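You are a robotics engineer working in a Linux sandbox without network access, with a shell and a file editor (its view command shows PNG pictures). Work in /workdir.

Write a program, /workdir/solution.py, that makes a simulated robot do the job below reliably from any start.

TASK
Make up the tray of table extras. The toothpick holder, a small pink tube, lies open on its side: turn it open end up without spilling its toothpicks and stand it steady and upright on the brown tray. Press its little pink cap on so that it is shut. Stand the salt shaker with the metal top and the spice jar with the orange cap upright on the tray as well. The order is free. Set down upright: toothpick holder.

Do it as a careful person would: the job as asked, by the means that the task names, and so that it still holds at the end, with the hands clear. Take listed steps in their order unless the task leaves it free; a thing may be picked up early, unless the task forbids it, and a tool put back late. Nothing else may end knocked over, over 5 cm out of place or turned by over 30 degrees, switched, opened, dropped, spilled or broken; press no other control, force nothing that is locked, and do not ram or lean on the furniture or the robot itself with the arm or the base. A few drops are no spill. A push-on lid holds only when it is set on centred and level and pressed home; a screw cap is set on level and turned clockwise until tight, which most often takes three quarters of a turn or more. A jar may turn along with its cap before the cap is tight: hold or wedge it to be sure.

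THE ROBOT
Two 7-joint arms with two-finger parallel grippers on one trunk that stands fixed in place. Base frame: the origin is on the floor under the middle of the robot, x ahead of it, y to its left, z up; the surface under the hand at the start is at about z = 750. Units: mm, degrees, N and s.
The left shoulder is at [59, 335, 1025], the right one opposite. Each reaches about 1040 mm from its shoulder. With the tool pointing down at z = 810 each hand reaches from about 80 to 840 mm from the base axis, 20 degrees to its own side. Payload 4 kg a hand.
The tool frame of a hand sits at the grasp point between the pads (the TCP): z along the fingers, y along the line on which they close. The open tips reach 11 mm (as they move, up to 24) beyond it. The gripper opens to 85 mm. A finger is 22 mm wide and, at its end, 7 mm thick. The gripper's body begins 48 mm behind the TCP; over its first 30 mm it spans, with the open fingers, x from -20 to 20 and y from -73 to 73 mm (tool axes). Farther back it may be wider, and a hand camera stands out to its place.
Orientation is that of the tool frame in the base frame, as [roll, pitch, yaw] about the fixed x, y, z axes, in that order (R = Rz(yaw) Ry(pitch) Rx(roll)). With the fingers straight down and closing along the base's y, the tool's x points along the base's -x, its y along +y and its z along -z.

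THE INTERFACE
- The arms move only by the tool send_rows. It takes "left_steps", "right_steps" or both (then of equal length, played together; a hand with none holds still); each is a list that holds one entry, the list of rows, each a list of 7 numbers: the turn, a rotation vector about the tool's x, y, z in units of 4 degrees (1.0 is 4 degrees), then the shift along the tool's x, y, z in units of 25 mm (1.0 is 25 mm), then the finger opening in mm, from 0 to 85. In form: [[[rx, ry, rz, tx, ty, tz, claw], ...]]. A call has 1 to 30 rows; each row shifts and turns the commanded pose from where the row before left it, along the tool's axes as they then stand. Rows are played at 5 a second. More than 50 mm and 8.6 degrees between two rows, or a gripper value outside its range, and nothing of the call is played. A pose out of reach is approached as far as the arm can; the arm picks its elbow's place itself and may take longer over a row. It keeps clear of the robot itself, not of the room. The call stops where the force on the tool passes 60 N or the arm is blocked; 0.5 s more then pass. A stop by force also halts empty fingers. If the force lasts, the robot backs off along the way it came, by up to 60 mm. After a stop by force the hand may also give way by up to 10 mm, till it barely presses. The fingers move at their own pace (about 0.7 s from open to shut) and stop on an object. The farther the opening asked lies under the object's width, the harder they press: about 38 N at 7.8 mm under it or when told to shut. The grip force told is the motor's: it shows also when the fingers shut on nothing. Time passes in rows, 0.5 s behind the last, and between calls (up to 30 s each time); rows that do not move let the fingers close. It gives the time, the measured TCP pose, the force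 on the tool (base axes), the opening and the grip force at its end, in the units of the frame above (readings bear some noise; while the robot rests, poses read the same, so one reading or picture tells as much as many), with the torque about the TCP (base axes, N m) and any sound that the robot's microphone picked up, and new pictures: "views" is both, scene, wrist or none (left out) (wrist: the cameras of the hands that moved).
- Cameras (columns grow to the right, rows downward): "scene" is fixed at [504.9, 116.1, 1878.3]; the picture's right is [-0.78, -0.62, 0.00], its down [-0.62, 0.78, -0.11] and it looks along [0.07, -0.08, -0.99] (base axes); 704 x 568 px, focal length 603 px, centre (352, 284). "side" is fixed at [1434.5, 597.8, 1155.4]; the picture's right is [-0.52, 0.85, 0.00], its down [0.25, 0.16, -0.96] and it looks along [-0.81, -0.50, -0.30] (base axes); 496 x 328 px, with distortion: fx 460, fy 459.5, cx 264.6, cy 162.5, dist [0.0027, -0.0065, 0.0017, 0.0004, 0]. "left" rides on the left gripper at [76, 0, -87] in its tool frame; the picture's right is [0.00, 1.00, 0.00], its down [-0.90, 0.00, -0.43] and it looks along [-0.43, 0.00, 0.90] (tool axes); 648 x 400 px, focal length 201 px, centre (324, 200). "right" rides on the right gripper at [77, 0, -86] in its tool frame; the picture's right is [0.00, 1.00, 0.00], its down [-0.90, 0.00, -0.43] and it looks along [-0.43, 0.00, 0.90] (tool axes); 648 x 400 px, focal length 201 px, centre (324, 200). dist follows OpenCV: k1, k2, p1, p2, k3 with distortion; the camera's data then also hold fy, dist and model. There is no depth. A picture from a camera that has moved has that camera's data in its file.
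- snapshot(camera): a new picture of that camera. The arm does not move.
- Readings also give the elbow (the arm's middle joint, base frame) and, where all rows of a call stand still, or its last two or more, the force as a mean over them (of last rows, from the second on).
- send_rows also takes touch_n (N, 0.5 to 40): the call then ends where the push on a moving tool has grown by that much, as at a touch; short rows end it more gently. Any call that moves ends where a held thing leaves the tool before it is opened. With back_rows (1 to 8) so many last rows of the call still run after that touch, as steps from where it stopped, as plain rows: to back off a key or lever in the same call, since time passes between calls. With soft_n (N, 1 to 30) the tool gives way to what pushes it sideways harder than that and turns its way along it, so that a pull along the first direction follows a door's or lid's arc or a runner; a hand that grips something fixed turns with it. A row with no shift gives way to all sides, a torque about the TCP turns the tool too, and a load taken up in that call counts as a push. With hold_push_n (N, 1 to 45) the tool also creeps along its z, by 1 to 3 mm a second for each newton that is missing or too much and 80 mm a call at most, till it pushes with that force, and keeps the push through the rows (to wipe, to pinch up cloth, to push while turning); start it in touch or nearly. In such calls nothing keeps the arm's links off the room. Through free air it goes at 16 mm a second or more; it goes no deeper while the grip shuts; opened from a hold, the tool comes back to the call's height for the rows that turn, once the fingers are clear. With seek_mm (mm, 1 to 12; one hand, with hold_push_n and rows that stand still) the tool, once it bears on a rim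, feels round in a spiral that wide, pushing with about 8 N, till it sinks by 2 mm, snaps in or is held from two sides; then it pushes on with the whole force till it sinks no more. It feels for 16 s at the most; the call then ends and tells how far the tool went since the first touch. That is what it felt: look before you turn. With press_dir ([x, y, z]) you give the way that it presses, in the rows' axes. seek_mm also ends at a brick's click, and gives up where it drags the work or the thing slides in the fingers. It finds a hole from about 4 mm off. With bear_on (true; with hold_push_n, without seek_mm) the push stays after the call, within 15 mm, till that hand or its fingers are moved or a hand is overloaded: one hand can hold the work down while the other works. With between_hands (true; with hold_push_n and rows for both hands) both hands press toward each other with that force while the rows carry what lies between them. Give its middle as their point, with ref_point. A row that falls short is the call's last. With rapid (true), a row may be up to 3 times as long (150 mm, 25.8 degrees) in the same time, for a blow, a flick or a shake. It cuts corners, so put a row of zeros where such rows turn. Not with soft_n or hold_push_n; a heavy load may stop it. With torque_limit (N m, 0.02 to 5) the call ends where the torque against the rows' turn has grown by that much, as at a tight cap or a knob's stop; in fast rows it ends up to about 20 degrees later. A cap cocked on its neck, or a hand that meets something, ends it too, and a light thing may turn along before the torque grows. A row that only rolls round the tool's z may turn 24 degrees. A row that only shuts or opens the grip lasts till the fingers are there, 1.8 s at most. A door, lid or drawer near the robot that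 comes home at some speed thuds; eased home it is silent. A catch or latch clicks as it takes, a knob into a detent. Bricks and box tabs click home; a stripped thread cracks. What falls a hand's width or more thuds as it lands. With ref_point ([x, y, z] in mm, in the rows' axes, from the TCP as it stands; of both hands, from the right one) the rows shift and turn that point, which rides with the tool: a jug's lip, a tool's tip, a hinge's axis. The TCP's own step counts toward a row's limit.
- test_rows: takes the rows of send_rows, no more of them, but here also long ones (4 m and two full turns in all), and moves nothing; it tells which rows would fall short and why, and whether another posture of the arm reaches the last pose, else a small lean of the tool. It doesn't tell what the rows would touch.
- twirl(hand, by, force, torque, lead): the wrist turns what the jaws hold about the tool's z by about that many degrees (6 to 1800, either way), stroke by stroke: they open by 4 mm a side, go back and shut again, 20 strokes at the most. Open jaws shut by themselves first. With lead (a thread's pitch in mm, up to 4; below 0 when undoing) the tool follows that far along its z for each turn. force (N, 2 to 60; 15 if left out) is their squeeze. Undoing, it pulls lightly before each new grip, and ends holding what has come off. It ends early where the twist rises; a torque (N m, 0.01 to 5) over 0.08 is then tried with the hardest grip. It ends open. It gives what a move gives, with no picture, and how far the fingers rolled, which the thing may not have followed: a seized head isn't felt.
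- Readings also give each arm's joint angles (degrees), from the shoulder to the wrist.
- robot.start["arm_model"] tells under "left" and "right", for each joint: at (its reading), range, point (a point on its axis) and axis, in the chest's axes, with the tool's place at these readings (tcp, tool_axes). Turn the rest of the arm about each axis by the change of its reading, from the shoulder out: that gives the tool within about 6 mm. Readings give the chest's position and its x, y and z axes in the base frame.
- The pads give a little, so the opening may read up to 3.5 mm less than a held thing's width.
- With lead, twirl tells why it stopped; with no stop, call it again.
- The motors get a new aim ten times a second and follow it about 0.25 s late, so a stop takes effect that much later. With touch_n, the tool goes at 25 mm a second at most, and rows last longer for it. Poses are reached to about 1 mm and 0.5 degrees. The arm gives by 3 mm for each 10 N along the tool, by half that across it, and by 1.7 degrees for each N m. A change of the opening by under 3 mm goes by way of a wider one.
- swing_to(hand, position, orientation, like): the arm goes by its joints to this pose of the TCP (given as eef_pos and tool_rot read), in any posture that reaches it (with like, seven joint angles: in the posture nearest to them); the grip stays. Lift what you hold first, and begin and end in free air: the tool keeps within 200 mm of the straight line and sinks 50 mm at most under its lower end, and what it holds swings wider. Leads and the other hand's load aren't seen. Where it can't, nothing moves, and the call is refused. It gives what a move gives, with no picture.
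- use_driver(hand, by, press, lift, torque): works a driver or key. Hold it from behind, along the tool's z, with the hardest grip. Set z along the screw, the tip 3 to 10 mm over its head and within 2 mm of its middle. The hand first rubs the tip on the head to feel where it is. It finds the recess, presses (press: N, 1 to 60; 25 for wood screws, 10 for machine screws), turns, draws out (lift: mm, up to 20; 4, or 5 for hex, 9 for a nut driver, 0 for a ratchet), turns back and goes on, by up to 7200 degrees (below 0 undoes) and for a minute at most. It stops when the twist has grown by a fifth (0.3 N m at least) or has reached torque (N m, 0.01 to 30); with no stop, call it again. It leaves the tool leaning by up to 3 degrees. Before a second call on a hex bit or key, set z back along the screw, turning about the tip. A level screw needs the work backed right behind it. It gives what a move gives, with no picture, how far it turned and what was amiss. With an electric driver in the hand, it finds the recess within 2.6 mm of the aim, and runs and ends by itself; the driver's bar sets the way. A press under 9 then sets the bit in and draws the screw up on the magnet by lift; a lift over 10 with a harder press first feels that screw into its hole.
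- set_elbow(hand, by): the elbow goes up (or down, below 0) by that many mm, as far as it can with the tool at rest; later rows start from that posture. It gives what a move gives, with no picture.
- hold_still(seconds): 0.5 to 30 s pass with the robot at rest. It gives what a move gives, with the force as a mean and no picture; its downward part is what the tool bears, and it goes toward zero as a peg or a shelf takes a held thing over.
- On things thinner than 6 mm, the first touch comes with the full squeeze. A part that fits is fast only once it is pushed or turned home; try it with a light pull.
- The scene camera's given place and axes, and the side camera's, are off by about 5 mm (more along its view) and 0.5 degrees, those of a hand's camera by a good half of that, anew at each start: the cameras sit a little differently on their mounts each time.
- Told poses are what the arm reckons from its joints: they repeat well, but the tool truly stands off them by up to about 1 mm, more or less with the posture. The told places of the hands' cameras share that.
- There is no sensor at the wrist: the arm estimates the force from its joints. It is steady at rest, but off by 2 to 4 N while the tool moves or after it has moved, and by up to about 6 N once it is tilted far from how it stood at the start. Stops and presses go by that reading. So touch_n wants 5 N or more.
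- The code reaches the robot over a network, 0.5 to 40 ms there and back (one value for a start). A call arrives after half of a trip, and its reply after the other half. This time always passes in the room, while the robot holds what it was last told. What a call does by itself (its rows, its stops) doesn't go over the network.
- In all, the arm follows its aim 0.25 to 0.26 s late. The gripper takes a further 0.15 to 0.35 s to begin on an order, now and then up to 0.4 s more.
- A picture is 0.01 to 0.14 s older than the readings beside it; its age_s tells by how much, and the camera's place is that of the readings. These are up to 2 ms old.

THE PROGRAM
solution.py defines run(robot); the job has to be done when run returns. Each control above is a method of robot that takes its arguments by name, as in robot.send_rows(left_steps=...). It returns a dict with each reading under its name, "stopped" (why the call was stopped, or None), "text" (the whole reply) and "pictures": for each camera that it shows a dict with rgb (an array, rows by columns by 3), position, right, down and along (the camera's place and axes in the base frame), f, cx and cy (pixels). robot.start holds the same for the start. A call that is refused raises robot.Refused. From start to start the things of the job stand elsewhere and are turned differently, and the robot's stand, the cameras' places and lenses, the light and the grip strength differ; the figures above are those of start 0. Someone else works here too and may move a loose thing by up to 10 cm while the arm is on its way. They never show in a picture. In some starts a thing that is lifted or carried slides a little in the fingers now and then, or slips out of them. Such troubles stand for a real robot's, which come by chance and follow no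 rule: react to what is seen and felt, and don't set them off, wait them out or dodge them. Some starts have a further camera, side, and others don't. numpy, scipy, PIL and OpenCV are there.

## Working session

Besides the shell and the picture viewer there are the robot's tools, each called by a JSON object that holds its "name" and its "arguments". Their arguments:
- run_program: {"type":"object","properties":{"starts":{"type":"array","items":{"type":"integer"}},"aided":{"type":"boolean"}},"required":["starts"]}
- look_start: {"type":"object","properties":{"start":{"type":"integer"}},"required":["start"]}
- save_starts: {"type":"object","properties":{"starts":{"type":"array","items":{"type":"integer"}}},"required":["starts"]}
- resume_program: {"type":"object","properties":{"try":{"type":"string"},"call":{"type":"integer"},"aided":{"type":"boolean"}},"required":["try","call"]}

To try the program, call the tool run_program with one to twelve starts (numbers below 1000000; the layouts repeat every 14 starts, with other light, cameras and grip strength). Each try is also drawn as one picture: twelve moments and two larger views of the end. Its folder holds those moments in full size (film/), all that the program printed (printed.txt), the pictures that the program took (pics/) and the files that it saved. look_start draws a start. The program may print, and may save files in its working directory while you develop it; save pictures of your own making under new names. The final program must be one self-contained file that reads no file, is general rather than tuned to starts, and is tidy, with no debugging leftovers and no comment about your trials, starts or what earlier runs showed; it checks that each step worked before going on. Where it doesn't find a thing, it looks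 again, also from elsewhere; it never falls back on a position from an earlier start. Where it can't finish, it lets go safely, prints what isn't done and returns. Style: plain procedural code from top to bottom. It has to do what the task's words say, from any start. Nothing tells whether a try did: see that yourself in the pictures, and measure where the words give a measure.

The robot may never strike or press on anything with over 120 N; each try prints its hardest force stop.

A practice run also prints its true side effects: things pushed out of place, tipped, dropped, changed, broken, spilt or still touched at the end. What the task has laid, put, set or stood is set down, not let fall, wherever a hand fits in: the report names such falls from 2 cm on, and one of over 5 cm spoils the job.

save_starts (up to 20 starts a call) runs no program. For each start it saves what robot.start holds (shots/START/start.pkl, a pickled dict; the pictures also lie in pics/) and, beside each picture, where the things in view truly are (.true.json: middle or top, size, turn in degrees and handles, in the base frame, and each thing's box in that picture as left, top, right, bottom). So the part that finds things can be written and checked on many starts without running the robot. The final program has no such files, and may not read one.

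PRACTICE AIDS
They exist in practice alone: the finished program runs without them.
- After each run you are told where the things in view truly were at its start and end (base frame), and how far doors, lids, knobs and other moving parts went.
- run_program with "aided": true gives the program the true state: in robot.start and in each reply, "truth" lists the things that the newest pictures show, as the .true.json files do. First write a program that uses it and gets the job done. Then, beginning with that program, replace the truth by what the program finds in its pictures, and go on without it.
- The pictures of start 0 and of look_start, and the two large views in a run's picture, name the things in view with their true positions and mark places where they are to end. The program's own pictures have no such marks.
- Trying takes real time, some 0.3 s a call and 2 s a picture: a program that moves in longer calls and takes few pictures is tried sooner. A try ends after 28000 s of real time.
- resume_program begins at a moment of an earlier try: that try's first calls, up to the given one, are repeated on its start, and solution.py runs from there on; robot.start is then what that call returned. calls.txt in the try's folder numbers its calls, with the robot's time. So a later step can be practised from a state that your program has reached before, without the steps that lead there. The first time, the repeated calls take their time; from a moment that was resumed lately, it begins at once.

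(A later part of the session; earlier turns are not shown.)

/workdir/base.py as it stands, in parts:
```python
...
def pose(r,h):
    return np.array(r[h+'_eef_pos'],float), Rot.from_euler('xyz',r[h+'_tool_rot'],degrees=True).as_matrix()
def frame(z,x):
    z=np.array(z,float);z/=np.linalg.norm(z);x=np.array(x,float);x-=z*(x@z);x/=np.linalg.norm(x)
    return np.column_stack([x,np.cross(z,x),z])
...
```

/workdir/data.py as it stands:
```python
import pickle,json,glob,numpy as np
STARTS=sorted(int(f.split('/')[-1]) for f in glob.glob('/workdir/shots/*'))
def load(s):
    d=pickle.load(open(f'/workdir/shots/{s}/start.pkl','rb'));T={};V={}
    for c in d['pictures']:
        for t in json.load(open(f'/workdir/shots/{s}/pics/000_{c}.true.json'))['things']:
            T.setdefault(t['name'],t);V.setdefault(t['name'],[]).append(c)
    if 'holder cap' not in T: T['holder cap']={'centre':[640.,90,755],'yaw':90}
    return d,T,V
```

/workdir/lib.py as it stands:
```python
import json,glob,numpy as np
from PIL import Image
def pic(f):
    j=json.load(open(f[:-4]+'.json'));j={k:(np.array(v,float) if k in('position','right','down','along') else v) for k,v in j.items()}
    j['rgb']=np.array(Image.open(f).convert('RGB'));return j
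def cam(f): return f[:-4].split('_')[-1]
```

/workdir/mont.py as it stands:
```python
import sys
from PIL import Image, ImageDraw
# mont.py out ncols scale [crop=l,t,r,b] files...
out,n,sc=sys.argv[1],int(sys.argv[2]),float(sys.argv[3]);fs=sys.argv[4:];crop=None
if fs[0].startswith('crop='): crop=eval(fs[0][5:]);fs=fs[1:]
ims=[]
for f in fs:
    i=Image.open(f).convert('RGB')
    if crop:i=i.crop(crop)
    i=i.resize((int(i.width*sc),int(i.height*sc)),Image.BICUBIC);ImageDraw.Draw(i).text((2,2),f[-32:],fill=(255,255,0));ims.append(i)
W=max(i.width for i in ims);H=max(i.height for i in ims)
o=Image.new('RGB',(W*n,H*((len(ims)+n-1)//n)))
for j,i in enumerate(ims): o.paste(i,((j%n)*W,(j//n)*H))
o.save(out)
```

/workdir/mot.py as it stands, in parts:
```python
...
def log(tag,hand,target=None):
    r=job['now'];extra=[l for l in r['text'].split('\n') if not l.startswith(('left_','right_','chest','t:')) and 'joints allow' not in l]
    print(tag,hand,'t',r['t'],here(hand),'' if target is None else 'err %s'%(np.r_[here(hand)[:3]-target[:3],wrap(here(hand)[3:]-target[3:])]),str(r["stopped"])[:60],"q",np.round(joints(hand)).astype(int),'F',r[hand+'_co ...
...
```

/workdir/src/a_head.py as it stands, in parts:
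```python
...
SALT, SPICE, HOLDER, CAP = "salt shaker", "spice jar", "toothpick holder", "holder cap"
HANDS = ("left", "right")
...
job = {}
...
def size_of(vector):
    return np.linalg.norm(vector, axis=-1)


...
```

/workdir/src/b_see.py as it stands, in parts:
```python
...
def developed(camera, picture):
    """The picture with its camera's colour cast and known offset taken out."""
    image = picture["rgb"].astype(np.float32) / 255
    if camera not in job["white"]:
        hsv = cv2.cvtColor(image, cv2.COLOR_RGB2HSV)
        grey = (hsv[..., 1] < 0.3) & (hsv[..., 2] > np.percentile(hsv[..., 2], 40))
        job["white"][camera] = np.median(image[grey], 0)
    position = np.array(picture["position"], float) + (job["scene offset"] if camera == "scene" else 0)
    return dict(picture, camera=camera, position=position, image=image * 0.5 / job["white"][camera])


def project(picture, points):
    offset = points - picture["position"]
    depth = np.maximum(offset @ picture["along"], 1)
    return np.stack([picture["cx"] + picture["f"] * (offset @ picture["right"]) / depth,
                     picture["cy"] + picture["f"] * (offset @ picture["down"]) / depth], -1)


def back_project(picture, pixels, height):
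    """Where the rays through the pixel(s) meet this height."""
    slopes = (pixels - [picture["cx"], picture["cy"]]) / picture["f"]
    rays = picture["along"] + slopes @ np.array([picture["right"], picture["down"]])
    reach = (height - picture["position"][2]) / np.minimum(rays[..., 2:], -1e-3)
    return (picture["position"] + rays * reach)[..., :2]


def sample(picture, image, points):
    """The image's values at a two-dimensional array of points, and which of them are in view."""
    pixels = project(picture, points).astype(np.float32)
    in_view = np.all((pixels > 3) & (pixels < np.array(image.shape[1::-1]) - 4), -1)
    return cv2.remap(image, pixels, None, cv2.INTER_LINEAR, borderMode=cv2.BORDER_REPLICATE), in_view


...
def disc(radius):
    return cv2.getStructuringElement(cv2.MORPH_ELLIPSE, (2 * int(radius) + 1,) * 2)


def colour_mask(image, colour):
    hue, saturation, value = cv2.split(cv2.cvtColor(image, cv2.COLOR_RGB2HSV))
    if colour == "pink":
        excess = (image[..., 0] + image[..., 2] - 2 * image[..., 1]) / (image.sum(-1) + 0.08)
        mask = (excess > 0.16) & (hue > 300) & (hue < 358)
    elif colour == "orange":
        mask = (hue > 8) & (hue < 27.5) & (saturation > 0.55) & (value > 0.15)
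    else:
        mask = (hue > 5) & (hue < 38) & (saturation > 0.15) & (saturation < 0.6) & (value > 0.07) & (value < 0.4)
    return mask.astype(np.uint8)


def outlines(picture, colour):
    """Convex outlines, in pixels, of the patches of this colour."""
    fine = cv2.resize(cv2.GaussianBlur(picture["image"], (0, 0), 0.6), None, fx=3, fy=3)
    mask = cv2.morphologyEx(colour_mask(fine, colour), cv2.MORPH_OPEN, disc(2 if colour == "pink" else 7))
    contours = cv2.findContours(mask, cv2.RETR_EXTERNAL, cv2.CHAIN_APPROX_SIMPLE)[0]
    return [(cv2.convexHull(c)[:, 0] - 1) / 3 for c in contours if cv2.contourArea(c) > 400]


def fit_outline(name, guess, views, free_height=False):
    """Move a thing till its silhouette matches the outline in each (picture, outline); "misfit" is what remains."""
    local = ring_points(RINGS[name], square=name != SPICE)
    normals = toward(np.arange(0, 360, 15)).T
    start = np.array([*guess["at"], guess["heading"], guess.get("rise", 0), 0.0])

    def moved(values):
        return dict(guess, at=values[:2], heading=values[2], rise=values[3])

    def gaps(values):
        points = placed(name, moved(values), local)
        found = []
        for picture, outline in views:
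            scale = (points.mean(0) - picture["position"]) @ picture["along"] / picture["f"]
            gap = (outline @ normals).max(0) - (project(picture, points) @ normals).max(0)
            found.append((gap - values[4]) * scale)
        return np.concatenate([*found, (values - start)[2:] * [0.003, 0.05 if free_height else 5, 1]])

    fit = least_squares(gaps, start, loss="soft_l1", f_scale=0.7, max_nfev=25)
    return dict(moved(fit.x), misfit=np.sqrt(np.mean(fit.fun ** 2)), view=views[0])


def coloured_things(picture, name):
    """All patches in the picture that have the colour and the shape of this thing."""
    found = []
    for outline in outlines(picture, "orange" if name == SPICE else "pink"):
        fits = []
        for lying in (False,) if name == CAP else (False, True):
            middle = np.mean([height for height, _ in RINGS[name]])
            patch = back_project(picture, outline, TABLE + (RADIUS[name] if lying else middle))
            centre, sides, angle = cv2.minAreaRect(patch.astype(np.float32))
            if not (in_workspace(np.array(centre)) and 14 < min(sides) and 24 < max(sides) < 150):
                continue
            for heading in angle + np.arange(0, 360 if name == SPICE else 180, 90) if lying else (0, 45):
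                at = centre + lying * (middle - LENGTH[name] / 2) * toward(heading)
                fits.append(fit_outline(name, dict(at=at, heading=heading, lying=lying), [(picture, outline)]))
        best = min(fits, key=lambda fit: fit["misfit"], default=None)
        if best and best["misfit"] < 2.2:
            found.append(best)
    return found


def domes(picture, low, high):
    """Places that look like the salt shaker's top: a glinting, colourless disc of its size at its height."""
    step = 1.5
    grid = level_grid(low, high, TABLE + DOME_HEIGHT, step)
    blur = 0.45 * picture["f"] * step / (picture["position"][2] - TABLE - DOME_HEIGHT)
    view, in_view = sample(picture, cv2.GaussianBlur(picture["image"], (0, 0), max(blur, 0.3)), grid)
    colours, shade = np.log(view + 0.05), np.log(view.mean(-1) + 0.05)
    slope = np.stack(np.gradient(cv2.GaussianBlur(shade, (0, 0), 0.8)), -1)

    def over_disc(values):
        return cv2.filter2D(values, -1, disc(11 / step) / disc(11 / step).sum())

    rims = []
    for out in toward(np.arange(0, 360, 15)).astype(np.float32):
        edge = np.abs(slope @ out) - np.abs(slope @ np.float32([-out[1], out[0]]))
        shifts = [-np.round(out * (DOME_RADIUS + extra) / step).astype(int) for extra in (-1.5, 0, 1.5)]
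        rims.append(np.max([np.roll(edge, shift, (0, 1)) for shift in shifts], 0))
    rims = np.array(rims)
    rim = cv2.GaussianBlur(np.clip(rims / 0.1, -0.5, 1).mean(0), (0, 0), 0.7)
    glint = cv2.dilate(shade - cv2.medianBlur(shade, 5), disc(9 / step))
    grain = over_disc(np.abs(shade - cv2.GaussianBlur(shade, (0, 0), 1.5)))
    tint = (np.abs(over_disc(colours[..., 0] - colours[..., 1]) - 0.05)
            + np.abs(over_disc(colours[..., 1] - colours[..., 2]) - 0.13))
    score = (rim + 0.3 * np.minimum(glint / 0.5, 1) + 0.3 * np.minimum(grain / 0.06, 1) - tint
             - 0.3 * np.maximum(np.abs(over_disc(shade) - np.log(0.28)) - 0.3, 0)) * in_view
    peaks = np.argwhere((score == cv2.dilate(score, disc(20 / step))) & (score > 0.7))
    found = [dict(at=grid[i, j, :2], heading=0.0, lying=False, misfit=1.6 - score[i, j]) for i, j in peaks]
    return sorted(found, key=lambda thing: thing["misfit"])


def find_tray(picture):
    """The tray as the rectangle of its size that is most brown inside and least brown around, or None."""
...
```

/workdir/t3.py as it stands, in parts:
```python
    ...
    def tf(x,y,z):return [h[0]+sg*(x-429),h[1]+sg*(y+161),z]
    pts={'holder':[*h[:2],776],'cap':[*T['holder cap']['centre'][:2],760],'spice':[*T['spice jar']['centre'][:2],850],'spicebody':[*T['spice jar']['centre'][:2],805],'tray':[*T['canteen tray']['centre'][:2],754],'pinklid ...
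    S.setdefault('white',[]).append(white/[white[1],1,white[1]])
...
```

View /workdir/v/m.png

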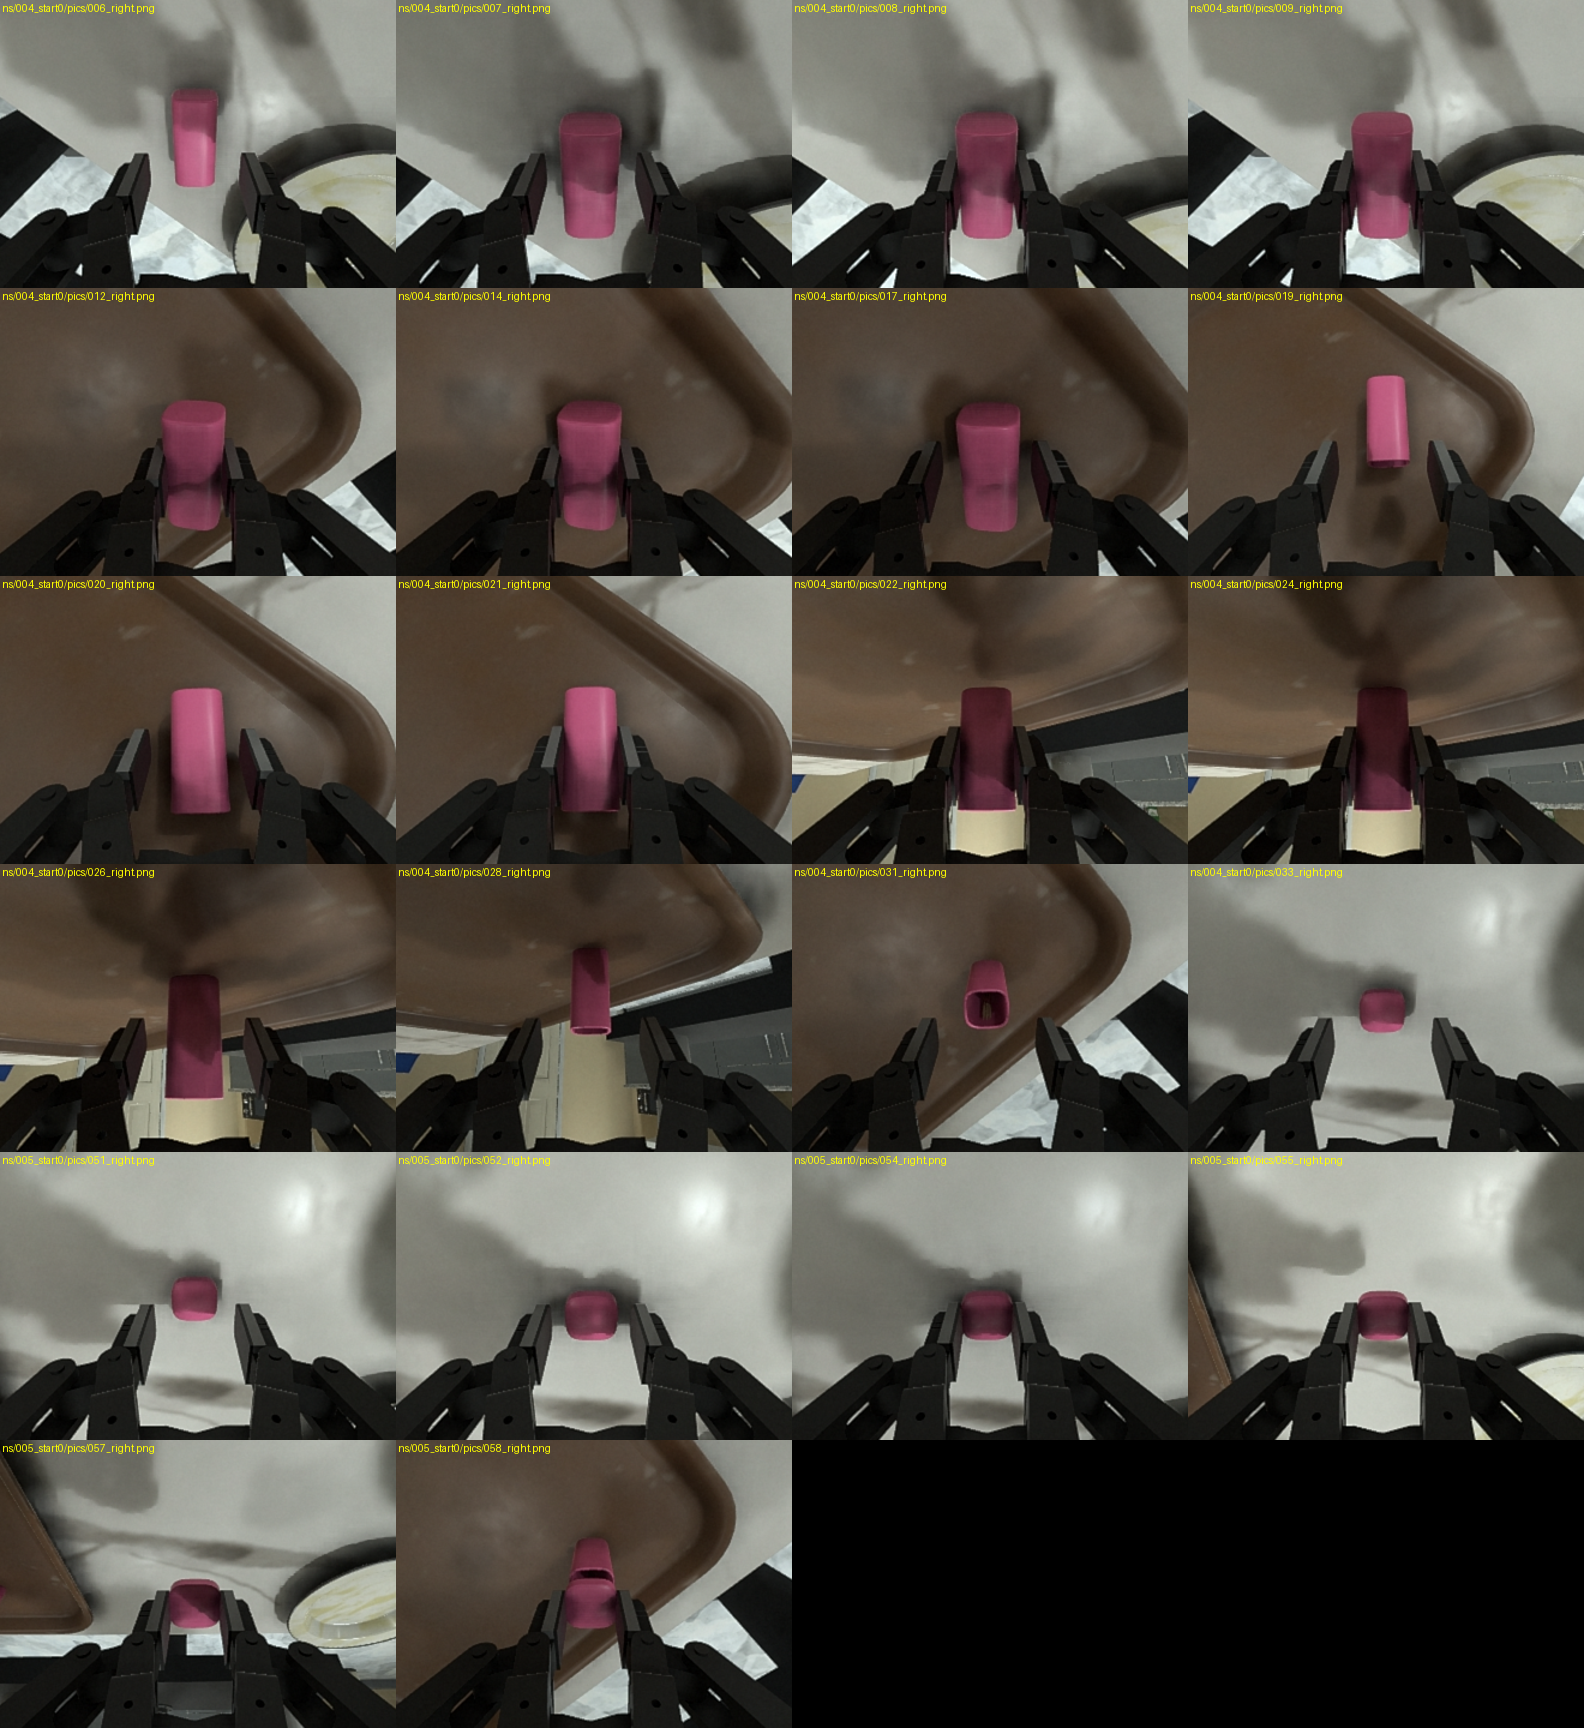

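```bash
cd /workdir; grep -h -i "snap" runs/005_start0/printed.txt runs/006_start0/printed.txt | head -3 | cut -c1-400
cat > t10.py <<'E'
from lib import *
from data import *
exec(open('src/a_head.py').read()+open('src/b_see.py').read())
import colorsys
# hue of cap and of contents in scene pictures / close-ups
def stats(P,at):
    out=[]
    v=P['position'][:2]-at;u=v/size_of(v)
    for h,r in((100,0),(92,21),(76,21),(65,21)):
        pts=np.array([[[*(at+u*r+np.array([-u[1],u[0]])*k),750+h] for k in(-8,0,8)]])
        c,iv=sample(P,cv2.GaussianBlur(P['image'],(0,0),.6),pts);out.append(cv2.cvtColor(c,cv2.COLOR_RGB2HSV)[0].mean(0).round(2).tolist())
    return np.round(out,2).tolist()
for run,spice,fs in(('009_start0',(1016,261),('022_left','023_left','024_left')),('009_start7',(327,-37),('022_right','023_right','024_right'))):
    job.clear();job.update(white={});job['scene offset']=np.zeros(3)
    for c in HANDS: developed(c,pic(f'runs/{run}/pics/000_{c}.png'))
    for f in fs: print(run,f,stats(developed(cam(f+'.png'),pic(f'runs/{run}/pics/{f}.png')),np.array(spice,float)))
H=[]
for s in STARTS:
    d,T,V=load(s);job.clear();job.update(white={});job['scene offset']=np.zeros(3);P=developed('scene',d['pictures']['scene'])
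    c=np.array(T[SPICE]['centre'][:2]);f=[t for t in coloured_things(P,SPICE) if size_of(t['at']-c)<35]
    if f:H.append(stats(P,f[0]['at'])[0])
    else: print(s,stats(P,c))
print(np.percentile(H,[0,5,50,95,100],0))
E
python t10.py
```

```text
push right t 89.5 [525.5 121.  842.  -45.9   0.2]  None q [ 44  56   1  54  -1  70 -89] F [-0.4, -2.5, 20.9] w 28.9 37.9 ['heard: snap']
move right t 118.1 [521.4 119.  842.4 -45.9   0.2] err [-0.29  0.72 22.4   0.1   0.2 ] stopped in row 19 (right hand): the force on the tool change q [ 45  56   2  55  -2  69 -89] F [1.6, 0.2, 3.7] w 28.9 38.2 ['heard: snap']
009_start0 022_left [[24.42, 0.84, 0.51], [19.82, 0.55, 0.37], [28.02, 0.61, 0.31], [29.43, 0.59, 0.34]]
009_start0 023_left [[24.38, 0.83, 0.58], [20.09, 0.51, 0.41], [27.88, 0.6, 0.39], [29.84, 0.58, 0.4]]
009_start0 024_left [[24.59, 0.83, 0.6], [23.55, 0.45, 0.37], [29.74, 0.6, 0.4], [29.56, 0.6, 0.36]]
009_start7 022_right [[22.77, 0.76, 0.44], [26.7, 0.65, 0.35], [30.88, 0.61, 0.38], [27.83, 0.37, 0.4]]
009_start7 023_right [[19.6, 0.61, 0.38], [24.58, 0.67, 0.37], [32.72, 0.69, 0.41], [28.36, 0.54, 0.4]]
009_start7 024_right [[20.7, 0.77, 0.09], [23.09, 0.78, 0.41], [33.54, 0.76, 0.4], [32.84, 0.72, 0.34]]
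3 [[18.16, 0.56, 0.47], [17.56, 0.5, 0.48], [18.34, 0.54, 0.44], [19.62, 0.63, 0.35]]
[[19.7    0.63   0.23 ]
 [20.531  0.686  0.288]
 [23.69   0.82   0.46 ]
 [24.854  0.861  0.5  ]
 [25.6    0.89   0.51 ]]
```

```bash
cd /workdir; cat > src/a_head.py <<'E'
"""Make up the tray of table extras.

The salt shaker and the spice jar are stood on the tray.  The toothpick holder is laid on the tray,
gripped again at a slant and turned open end up, and its cap is pressed on.

Lengths are in mm and angles in degrees.  A pose is (x, y, z, yaw, lean): the fingers close along a
level line, the hand camera is on the side that yaw points to, and lean tips the fingers from straight
down toward that side.  A thing is a dict: "at" (x, y), "lying", and "heading", which for a lying
thing points from its top to its foot.
"""
import itertools

import cv2
import numpy as np
from scipy.optimize import least_squares
from scipy.spatial.transform import Rotation

SALT, SPICE, HOLDER, CAP = "salt shaker", "spice jar", "toothpick holder", "holder cap"
NAMES = (SALT, SPICE, HOLDER, CAP)
HANDS = ("left", "right")

TABLE, TRAY_FLOOR, TRAY_RIM = 750.0, 754.0, 772.0
TRAY_HALF = np.array([215.0, 160.0])
WORKSPACE = np.array([[130.0, -620.0], [1130.0, 620.0]])
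LENGTH = {SALT: 88.0, SPICE: 100.0, HOLDER: 62.0, CAP: 11.0}
RADIUS = {SALT: 21.0, SPICE: 21.5, HOLDER: 14.5, CAP: 14.5}
# Rings (height over the foot, half width) round the part of each thing that has its telltale colour.
RINGS = {SPICE: [(84, 21.3), (99, 21.3), (100, 20)],
         HOLDER: [(0, 13.7), (1.5, 14.5), (62, 14.5)],
         CAP: [(3, 14.5), (8, 14.5), (10, 13), (11, 9)]}
CAP_SEAT = 59.0
DOME_HEIGHT, DOME_RADIUS = 78.0, 16.0

OPENING = {SALT: 65.0, SPICE: 65.0, HOLDER: 50.0, CAP: 45.0}
GRIP_HEIGHT = {SALT: 54.0, SPICE: 64.0, HOLDER: 45.0, CAP: 28.0}
LYING_GRIP_HEIGHT = 28.0
HOVER, CRUISE = 895.0, 1100.0
SHOULDER = {"left": np.array([59.0, 335.0, 1025.0]), "right": np.array([59.0, -335.0, 1025.0])}
PARKED = {"left": np.array([-60.0, 0, 0, 90, 0, 90, 0]), "right": np.array([60.0, 0, 0, 90, 0, 90, 0])}
WRIST_LENGTH = 309.0
CAMERA_PLACE = np.array([76.0, 0.0, -87.0])
UP = np.array([0.0, 0.0, 1.0])

job = {}
random = np.random.default_rng(0)


# ---------------------------------------------------------------- geometry

def wrap(angle, period=360):
    return (np.asarray(angle) + period / 2) % period - period / 2


def toward(angle):
    """Level unit vector(s) at this bearing."""
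    return np.stack([np.cos(np.radians(angle)), np.sin(np.radians(angle))], -1)


def bearing(vector):
    return np.degrees(np.arctan2(vector[..., 1], vector[..., 0]))


def size_of(vector):
    return np.linalg.norm(vector, axis=-1)


def axes_of(pose):
    """The tool's axes, as columns, at the pose(s)."""
    yaw, lean = np.radians(pose[..., 3]), np.radians(pose[..., 4])
    c, s, cl, sl = np.cos(yaw), np.sin(yaw), np.cos(lean), np.sin(lean)
    return np.stack([np.stack([c * cl, s * cl, sl], -1), np.stack([s, -c, 0 * c], -1),
                     np.stack([c * sl, s * sl, -cl], -1)], -1)


def changed(pose, up=0.0, back=0.0, lean=0.0):
    """The pose(s) shifted up, drawn back along the fingers and leant further."""
    result = np.array(pose, float)
    result[..., :3] -= back * axes_of(result)[..., 2]
    result[..., 2] += up
    result[..., 4] += lean
    return result


def at_height(pose, height):
    return changed(pose, up=height - pose[..., 2])


def inside_tray(point):
    """How far the point(s) lie inside the tray's outer edge; below 0 when outside."""
    tray = job["tray"]
    offset = np.asarray(point)[..., :2] - tray["at"]
    over = np.abs(offset @ toward([tray["heading"], tray["heading"] + 90]).T) - (TRAY_HALF - 35)
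    return 35 - size_of(np.maximum(over, 0)) - np.minimum(over.max(-1), 0)


def ground_at(point):
    return np.where(inside_tray(point) > 0, TRAY_FLOOR, TABLE) if "tray" in job else TABLE


def in_workspace(point):
    return bool(np.all(point[:2] > WORKSPACE[0]) and np.all(point[:2] < WORKSPACE[1]))


def placed(name, thing, local):
    """Base-frame places of points given in a thing's own frame, whose z runs from its foot to its top."""
    ahead, aside = np.pad(toward([thing["heading"], thing["heading"] + 90]), ((0, 0), (0, 1)))
    origin = np.array([*thing["at"], ground_at(thing["at"]) + thing.get("rise", 0)])
    if thing["lying"]:
        return origin + UP * RADIUS[name] + ahead * LENGTH[name] / 2 + local @ np.array([UP, aside, -ahead])
    return origin + local @ np.array([ahead, aside, UP])


def ring_points(rings, square=False):
    """Points on circles, or on squares with rounded corners."""
    unit = toward(np.arange(0, 360, 7.5))
    if square:
        unit = unit / (np.abs(unit) ** 3.6).sum(1, keepdims=True) ** (1 / 3.6)
    return np.vstack([np.column_stack([unit * half, np.full(len(unit), height)]) for height, half in rings])


def coloured_part(name):
    """Points round the coloured part of a thing, in its own frame."""
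    rings = RINGS[name]
    if name == HOLDER and job["shut"]:
        rings = rings + [(CAP_SEAT + height, half) for height, half in RINGS[CAP]]
    return ring_points(rings, square=name != SPICE)


E
python - <<'E'
s=open('/workdir/src/b_see.py').read()
s=s.replace('''def project(picture, points):''','''def look(camera):
    return developed(camera, job["robot"].snapshot(camera=camera)["pictures"][camera])


def project(picture, points):''')
s=s.replace('''    elif colour == "orange":
        mask = (hue > 8) & (hue < 27.5) & (saturation > 0.55) & (value > 0.15)
    else:''','''    elif colour == "orange":
        mask = (hue > 8) & (hue < 27.5) & (saturation > 0.55) & (value > 0.15)
    elif colour == "deep orange":
        mask = (hue > 8) & (hue < 25.5) & (saturation > 0.65) & (value > 0.12)
    elif colour == "pale orange":
        mask = (hue > 8) & (hue < 26) & (saturation > 0.42) & (value > 0.33)
    else:''')
s=s.replace("    local = ring_points(RINGS[name], square=name != SPICE)\n","    local = coloured_part(name)\n")
s=s.replace("np.mean(fit.fun ** 2)), view=views[0])","np.mean(fit.fun ** 2)))")
a=s.index("def coloured_things");b=s.index("def domes")
s=s[:a]+'''def best_fit(name, picture, outline):
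    """The thing, standing or lying, that explains this outline best."""
    fits = [dict(misfit=np.inf)]
    middle = np.mean([height for height, _ in RINGS[name]])
    for lying in (False,) if name == CAP else (False, True):
        patch = back_project(picture, outline, TABLE + (RADIUS[name] if lying else middle))
        centre, sides, angle = cv2.minAreaRect(patch.astype(np.float32))
        if in_workspace(np.array(centre)) and 14 < min(sides) and 24 < max(sides) < 190:
            for heading in angle + np.arange(0, 360 if name == SPICE else 180, 90) if lying else (0, 45):
                at = centre + lying * (middle - LENGTH[name] / 2) * toward(heading)
                fits.append(fit_outline(name, dict(at=at, heading=heading, lying=lying), [(picture, outline)]))
    return min(fits, key=lambda fit: fit["misfit"])


def likenesses(name, picture, near=None):
    """What looks like this thing in the picture, or in its part near a place; the best match comes first."""
    if name == SALT:
        found = domes(picture, *(WORKSPACE if near is None else (near - 160, near + 160)))
    else:
        found = []
        for colour in ("orange", "deep orange", "pale orange") if name == SPICE else ("pink",):
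            for outline in outlines(picture, colour):
                fit = best_fit(name, picture, outline)
                rival = {HOLDER: CAP, CAP: HOLDER}.get(name)
                if fit["misfit"] < 2.2 and not (rival and best_fit(rival, picture, outline)["misfit"] < fit["misfit"]):
                    found.append(fit)
    if near is not None:
        found = [thing for thing in found if size_of(thing["at"] - near) < 130]
    elif picture["camera"] != "scene":
        steep = 1.2 * (picture["position"][2] - TABLE)
        found = [thing for thing in found if size_of(thing["at"] - picture["position"][:2]) < steep]
    return sorted(found, key=lambda thing: thing["misfit"])


'''+s[b:]
s=s.replace('''(score > 0.7))
    found = [dict(at=grid[i, j, :2], heading=0.0, lying=False, misfit=1.6 - score[i, j]) for i, j in peaks]
    return sorted(found, key=lambda thing: thing["misfit"])
''','''(score > 1.05))
    return [dict(at=grid[i, j, :2], heading=0.0, lying=False, misfit=1.6 - score[i, j]) for i, j in peaks]
''')
s+='''def face_shade(picture, holder, height):
    """Brightness of the middle of the holder's end at this height, as a share of that of its brightest rim."""
    middle, rim = ring_points([(height, 3), (height, 6)]), ring_points([(height, 12), (height, 13.5)], square=True)
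    middle, rim = (sample(picture, picture["image"][..., 0], placed(HOLDER, holder, ring)[None])[0]
                   for ring in (middle, rim))
    return np.median(middle) / np.percentile(rim, 75)


def clutter_map(picture):
    """Per pixel, how much of its surroundings shows something else than bare table, tray or the job's things."""
    pixels_per_mm = picture["f"] / (picture["position"][2] - TABLE)
    image = cv2.GaussianBlur(picture["image"], (0, 0), 0.8)
    shade = np.log(image.mean(-1) + 0.05)
    lines = np.abs(shade - cv2.medianBlur(shade, 5)) > 0.07
    vivid = cv2.cvtColor(image + 0.03, cv2.COLOR_RGB2HSV)[..., 1] > 0.28
    mask = cv2.morphologyEx((lines | vivid).astype(np.uint8), cv2.MORPH_CLOSE, disc(15 * pixels_per_mm))
    tray = job["tray"]
    corners = tray["at"] + np.array(list(itertools.product(*zip(-TRAY_HALF - 12, TRAY_HALF + 12)))) @ toward(
        [tray["heading"], tray["heading"] + 90])
    known = [np.column_stack([corners, np.full(4, TRAY_RIM - 10)])]
    for name, thing in job["things"].items():
        known.append(placed(name, thing, ring_points([(-8, RADIUS[name] + 12), (LENGTH[name] + 8, RADIUS[name] + 12)])))
    for points in known:
        cv2.fillConvexPoly(mask, cv2.convexHull(project(picture, points).astype(np.int32)), 0)
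    return cv2.GaussianBlur(mask.astype(np.float32), (0, 0), 9 * pixels_per_mm)


'''
open('/workdir/src/b_see.py','w').write(s)
E
cat > t7.py <<'E'
from data import *;import time,sys
exec(open('src/a_head.py').read()+open('src/b_see.py').read())
np.set_printoptions(precision=1,suppress=True,linewidth=170)
def one(s):
    d,T,V=load(s);job.clear();job.update(white={},shut=False,things={});job['scene offset']=np.zeros(3)
    P={c:developed(c,d['pictures'][c]) for c in('scene','left','right')};o={};t0=time.time()
    tr=find_tray(P['scene']);line=f'{s} '
    if tr: job['tray']=tr;o['tray']=[*(tr['at']-T['canteen tray']['centre'][:2]),float(wrap(tr['heading']-T['canteen tray']['yaw'],180)),tr['score']]
    offs=[];bad=[]
    for n in(HOLDER,CAP,SPICE,SALT):
        c=np.array(T[n]['centre'][:2]);F={k:likenesses(n,P[k]) for k in P}
        if F['scene']: job['things'][n]=F['scene'][0]
        for k,f in F.items():
            g=[t for t in f if size_of(t['at']-c)<35]
            if g:
                o[n,k=='scene']=[size_of(g[0]['at']-c),g[0]['misfit']]
                if g[0]['lying']!=(n==HOLDER): bad.append((n,k,'lying?'))
                if n==HOLDER:o['hh',k=='scene']=[abs(wrap(g[0]['heading']-45,180))]
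                if n==CAP:o['ch',k=='scene']=[abs(wrap(g[0]['heading'],90))]
            elif k=='scene': bad.append((n,'missed'))
            w=[t for t in f if size_of(t['at']-c)>=35]
            if w:o[n,'false',k=='scene']=[w[0]['misfit']]
            if w and (not g or w[0]['misfit']<g[0]['misfit']+.05): bad.append((n,k,'false first',w[0]['at'],w[0]['lying'],round(w[0]['misfit'],2),g and round(g[0]['misfit'],2)))
            if k!='scene':
                offs+=[a['at']-b['at'] for a in f for b in F['scene'] if size_of(a['at']-b['at'])<35]
    off=np.median(offs,0) if offs else np.zeros(2)
    if tr:o['trayerr']=[size_of(np.array(o['tray'][:2])),size_of(o['tray'][:2]+off),len(offs)]
    else: bad.append('no tray')
    o['time']=[time.time()-t0]
    if s<14:
        m=clutter_map(P['scene']);im=d['pictures']['scene']['rgb'].astype(np.float32);im[...,1]=im[...,1]*(1-m*.6)+255*m*.6;cv2.imwrite(f'v/cl{s:02}.png',im[...,::-1])
    return s,o,bad
from multiprocessing import Pool
cv2.setNumThreads(1)
A={}
for s,o,bad in Pool(2).map(one,STARTS):
    if bad:print(s,*[str(b).replace('np.float64','').replace('np.float32','').replace('array','') for b in bad])
    for k,v in o.items():A.setdefault(k,[]).append(v)
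np.set_printoptions(precision=2)
for k,v in A.items():print(k,len(v),*np.percentile(v,[0,50,90,100],0).T)
E
time OMP_NUM_THREADS=1 python t7.py; rm -f v/m.png; python mont.py v/m.png 3 0.75 v/cl00.png v/cl01.png v/cl03.png v/cl05.png v/cl07.png v/cl12.png
```

```text
0 ('salt shaker', 'left', 'false first', ([638.5, 505. ]), False, (0.25), [])
1 ('salt shaker', 'left', 'false first', ([598., 505.]), False, (0.38), [])
3 ('salt shaker', 'scene', 'false first', ([616. , 542.5]), False, (0.19), (0.18))
6 ('salt shaker', 'left', 'false first', ([556., 520.]), False, (0.27), [])
8 ('salt shaker', 'left', 'false first', ([599.5, 482.5]), False, (0.35), [])
9 ('salt shaker', 'left', 'false first', ([569.5, 545.5]), False, (0.43), [])
10 ('salt shaker', 'left', 'false first', ([647.5, 520. ]), False, (0.53), [])
11 ('toothpick holder', 'missed') ('salt shaker', 'left', 'false first', ([592., 451.]), False, (0.4), [])
13 ('salt shaker', 'left', 'false first', ([562., 481.]), False, (0.45), [])
14 ('salt shaker', 'left', 'false first', ([644.5, 509.5]), False, (0.35), [])
15 ('salt shaker', 'left', 'false first', ([604. , 491.5]), False, (0.46), [])
16 ('salt shaker', 'left', 'false first', ([602.5, 532. ]), False, (0.38), [])
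17 ('salt shaker', 'left', 'false first', ([553., 514.]), False, (0.51), [])
20 ('salt shaker', 'left', 'false first', ([559., 517.]), False, (0.29), [])
21 ('spice jar', 'left', 'false first', ([ 301.9, -128.5]), True, (1.9), [])
22 ('salt shaker', 'left', 'false first', ([593.5, 497.5]), False, (0.25), [])
23 ('salt shaker', 'left', 'false first', ([566.5, 568. ]), False, (0.34), [])
24 ('salt shaker', 'left', 'false first', ([641.5, 490. ]), False, (0.32), [])
27 ('salt shaker', 'left', 'false first', ([571. , 470.5]), False, (0.42), [])
28 ('salt shaker', 'left', 'false first', ([646., 508.]), False, (0.54), [])
29 ('salt shaker', 'left', 'false first', ([596.5, 490. ]), False, (0.27), [])
30 ('salt shaker', 'left', 'false first', ([592., 517.]), False, (0.44), [])
31 ('salt shaker', 'left', 'false first', ([557.5, 518.5]), False, (0.43), [])
32 ('salt shaker', 'left', 'false first', ([607. , 560.5]), False, (0.38), [])
33 ('salt shaker', 'left', 'false first', ([596.5, 457. ]), False, (0.28), (0.25))
34 ('salt shaker', 'left', 'false first', ([563.5, 499. ]), False, (0.3), [])
36 ('salt shaker', 'left', 'false first', ([598. , 515.5]), False, (0.36), [])
38 ('salt shaker', 'left', 'false first', ([640. , 518.5]), False, (0.43), [])
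39 ('spice jar', 'scene', 'lying?') ('salt shaker', 'left', 'false first', ([589., 451.]), False, (0.32), [])
41 ('salt shaker', 'left', 'false first', ([565., 466.]), False, (0.52), [])
42 ('salt shaker', 'left', 'false first', ([637. , 518.5]), False, (0.51), [])
43 ('salt shaker', 'scene', 'false first', ([662.5, 545.5]), False, (0.26), (0.24))
44 ('salt shaker', 'left', 'false first', ([605.5, 517. ]), False, (0.39), [])
45 ('salt shaker', 'left', 'false first', ([554.5, 496. ]), False, (0.44), [])
47 ('salt shaker', 'left', 'false first', ([596.5, 463. ]), False, (0.33), [])
48 ('salt shaker', 'left', 'false first', ([559., 517.]), False, (0.34), [])
50 ('salt shaker', 'left', 'false first', ([602.5, 485.5]), False, (0.49), [])
51 ('salt shaker', 'left', 'false first', ([560.5, 557.5]), False, (0.38), [])
52 ('salt shaker', 'left', 'false first', ([632.5, 502. ]), False, (0.21), [])
55 ('salt shaker', 'left', 'false first', ([553. , 455.5]), False, (0.4), [])
tray 60 [-11.   0.   5.  12.] [-13.  -2.   6.  16.] [-2.  0.  1.  2.] [0.64 0.83 0.92 0.94]
('toothpick holder', True) 59 [ 0.64  7.35 12.73 20.88] [0.22 0.45 0.7  1.25]
('hh', True) 59 [0.   0.42 1.13 6.4 ]
('toothpick holder', False) 58 [0.68 3.85 6.36 8.13] [0.32 0.55 0.68 0.75]
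('hh', False) 58 [0.01 0.28 0.94 1.42]
('holder cap', True) 60 [ 0.67  7.32 12.56 18.72] [0.17 0.24 0.32 1.75]
('ch', True) 60 [0.01 1.14 3.11 6.17]
('holder cap', False) 60 [0.64 3.38 6.05 9.14] [0.15 0.27 0.36 0.46]
('ch', False) 60 [0.06 1.62 2.83 4.51]
('spice jar', True) 60 [ 0.94  7.48 14.2  19.33] [0.32 0.56 0.82 1.41]
('salt shaker', True) 60 [ 0.71  7.83 12.16 16.28] [0.02 0.11 0.22 0.35]
('salt shaker', 'false', True) 52 [0.19 0.42 0.52 0.55]
('salt shaker', 'false', False) 43 [0.21 0.38 0.51 0.54]
trayerr 60 [ 1.41  6.56 12.58 18.36] [ 0.33  4.36  7.7  10.3 ] [ 1.  4.  7. 11.]
time 60 [2.41 3.18 3.57 3.88]
('spice jar', 'false', True) 5 [1.12 1.38 1.91 2.02]
('salt shaker', False) 24 [ 0.71  4.08  7.89 11.01] [0.04 0.19 0.48 0.55]
('spice jar', False) 9 [ 1.58  3.34 11.29 13.29] [0.47 1.06 1.29 1.55]
('spice jar', 'false', False) 1 [1.9 1.9 1.9 1.9]
('holder cap', 'false', True) 1 [2.17 2.17 2.17 2.17][ WARN:0@3.658] global loadsave.cpp:1063 imwrite_ Unsupported depth image for selected encoder is fallbacked to CV_8U.
[ WARN:0@3.805] global loadsave.cpp:1063 imwrite_ Unsupported depth image for selected encoder is fallbacked to CV_8U.

real	1m41.896s
user	2m50.260s
sys	0m18.663s
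```

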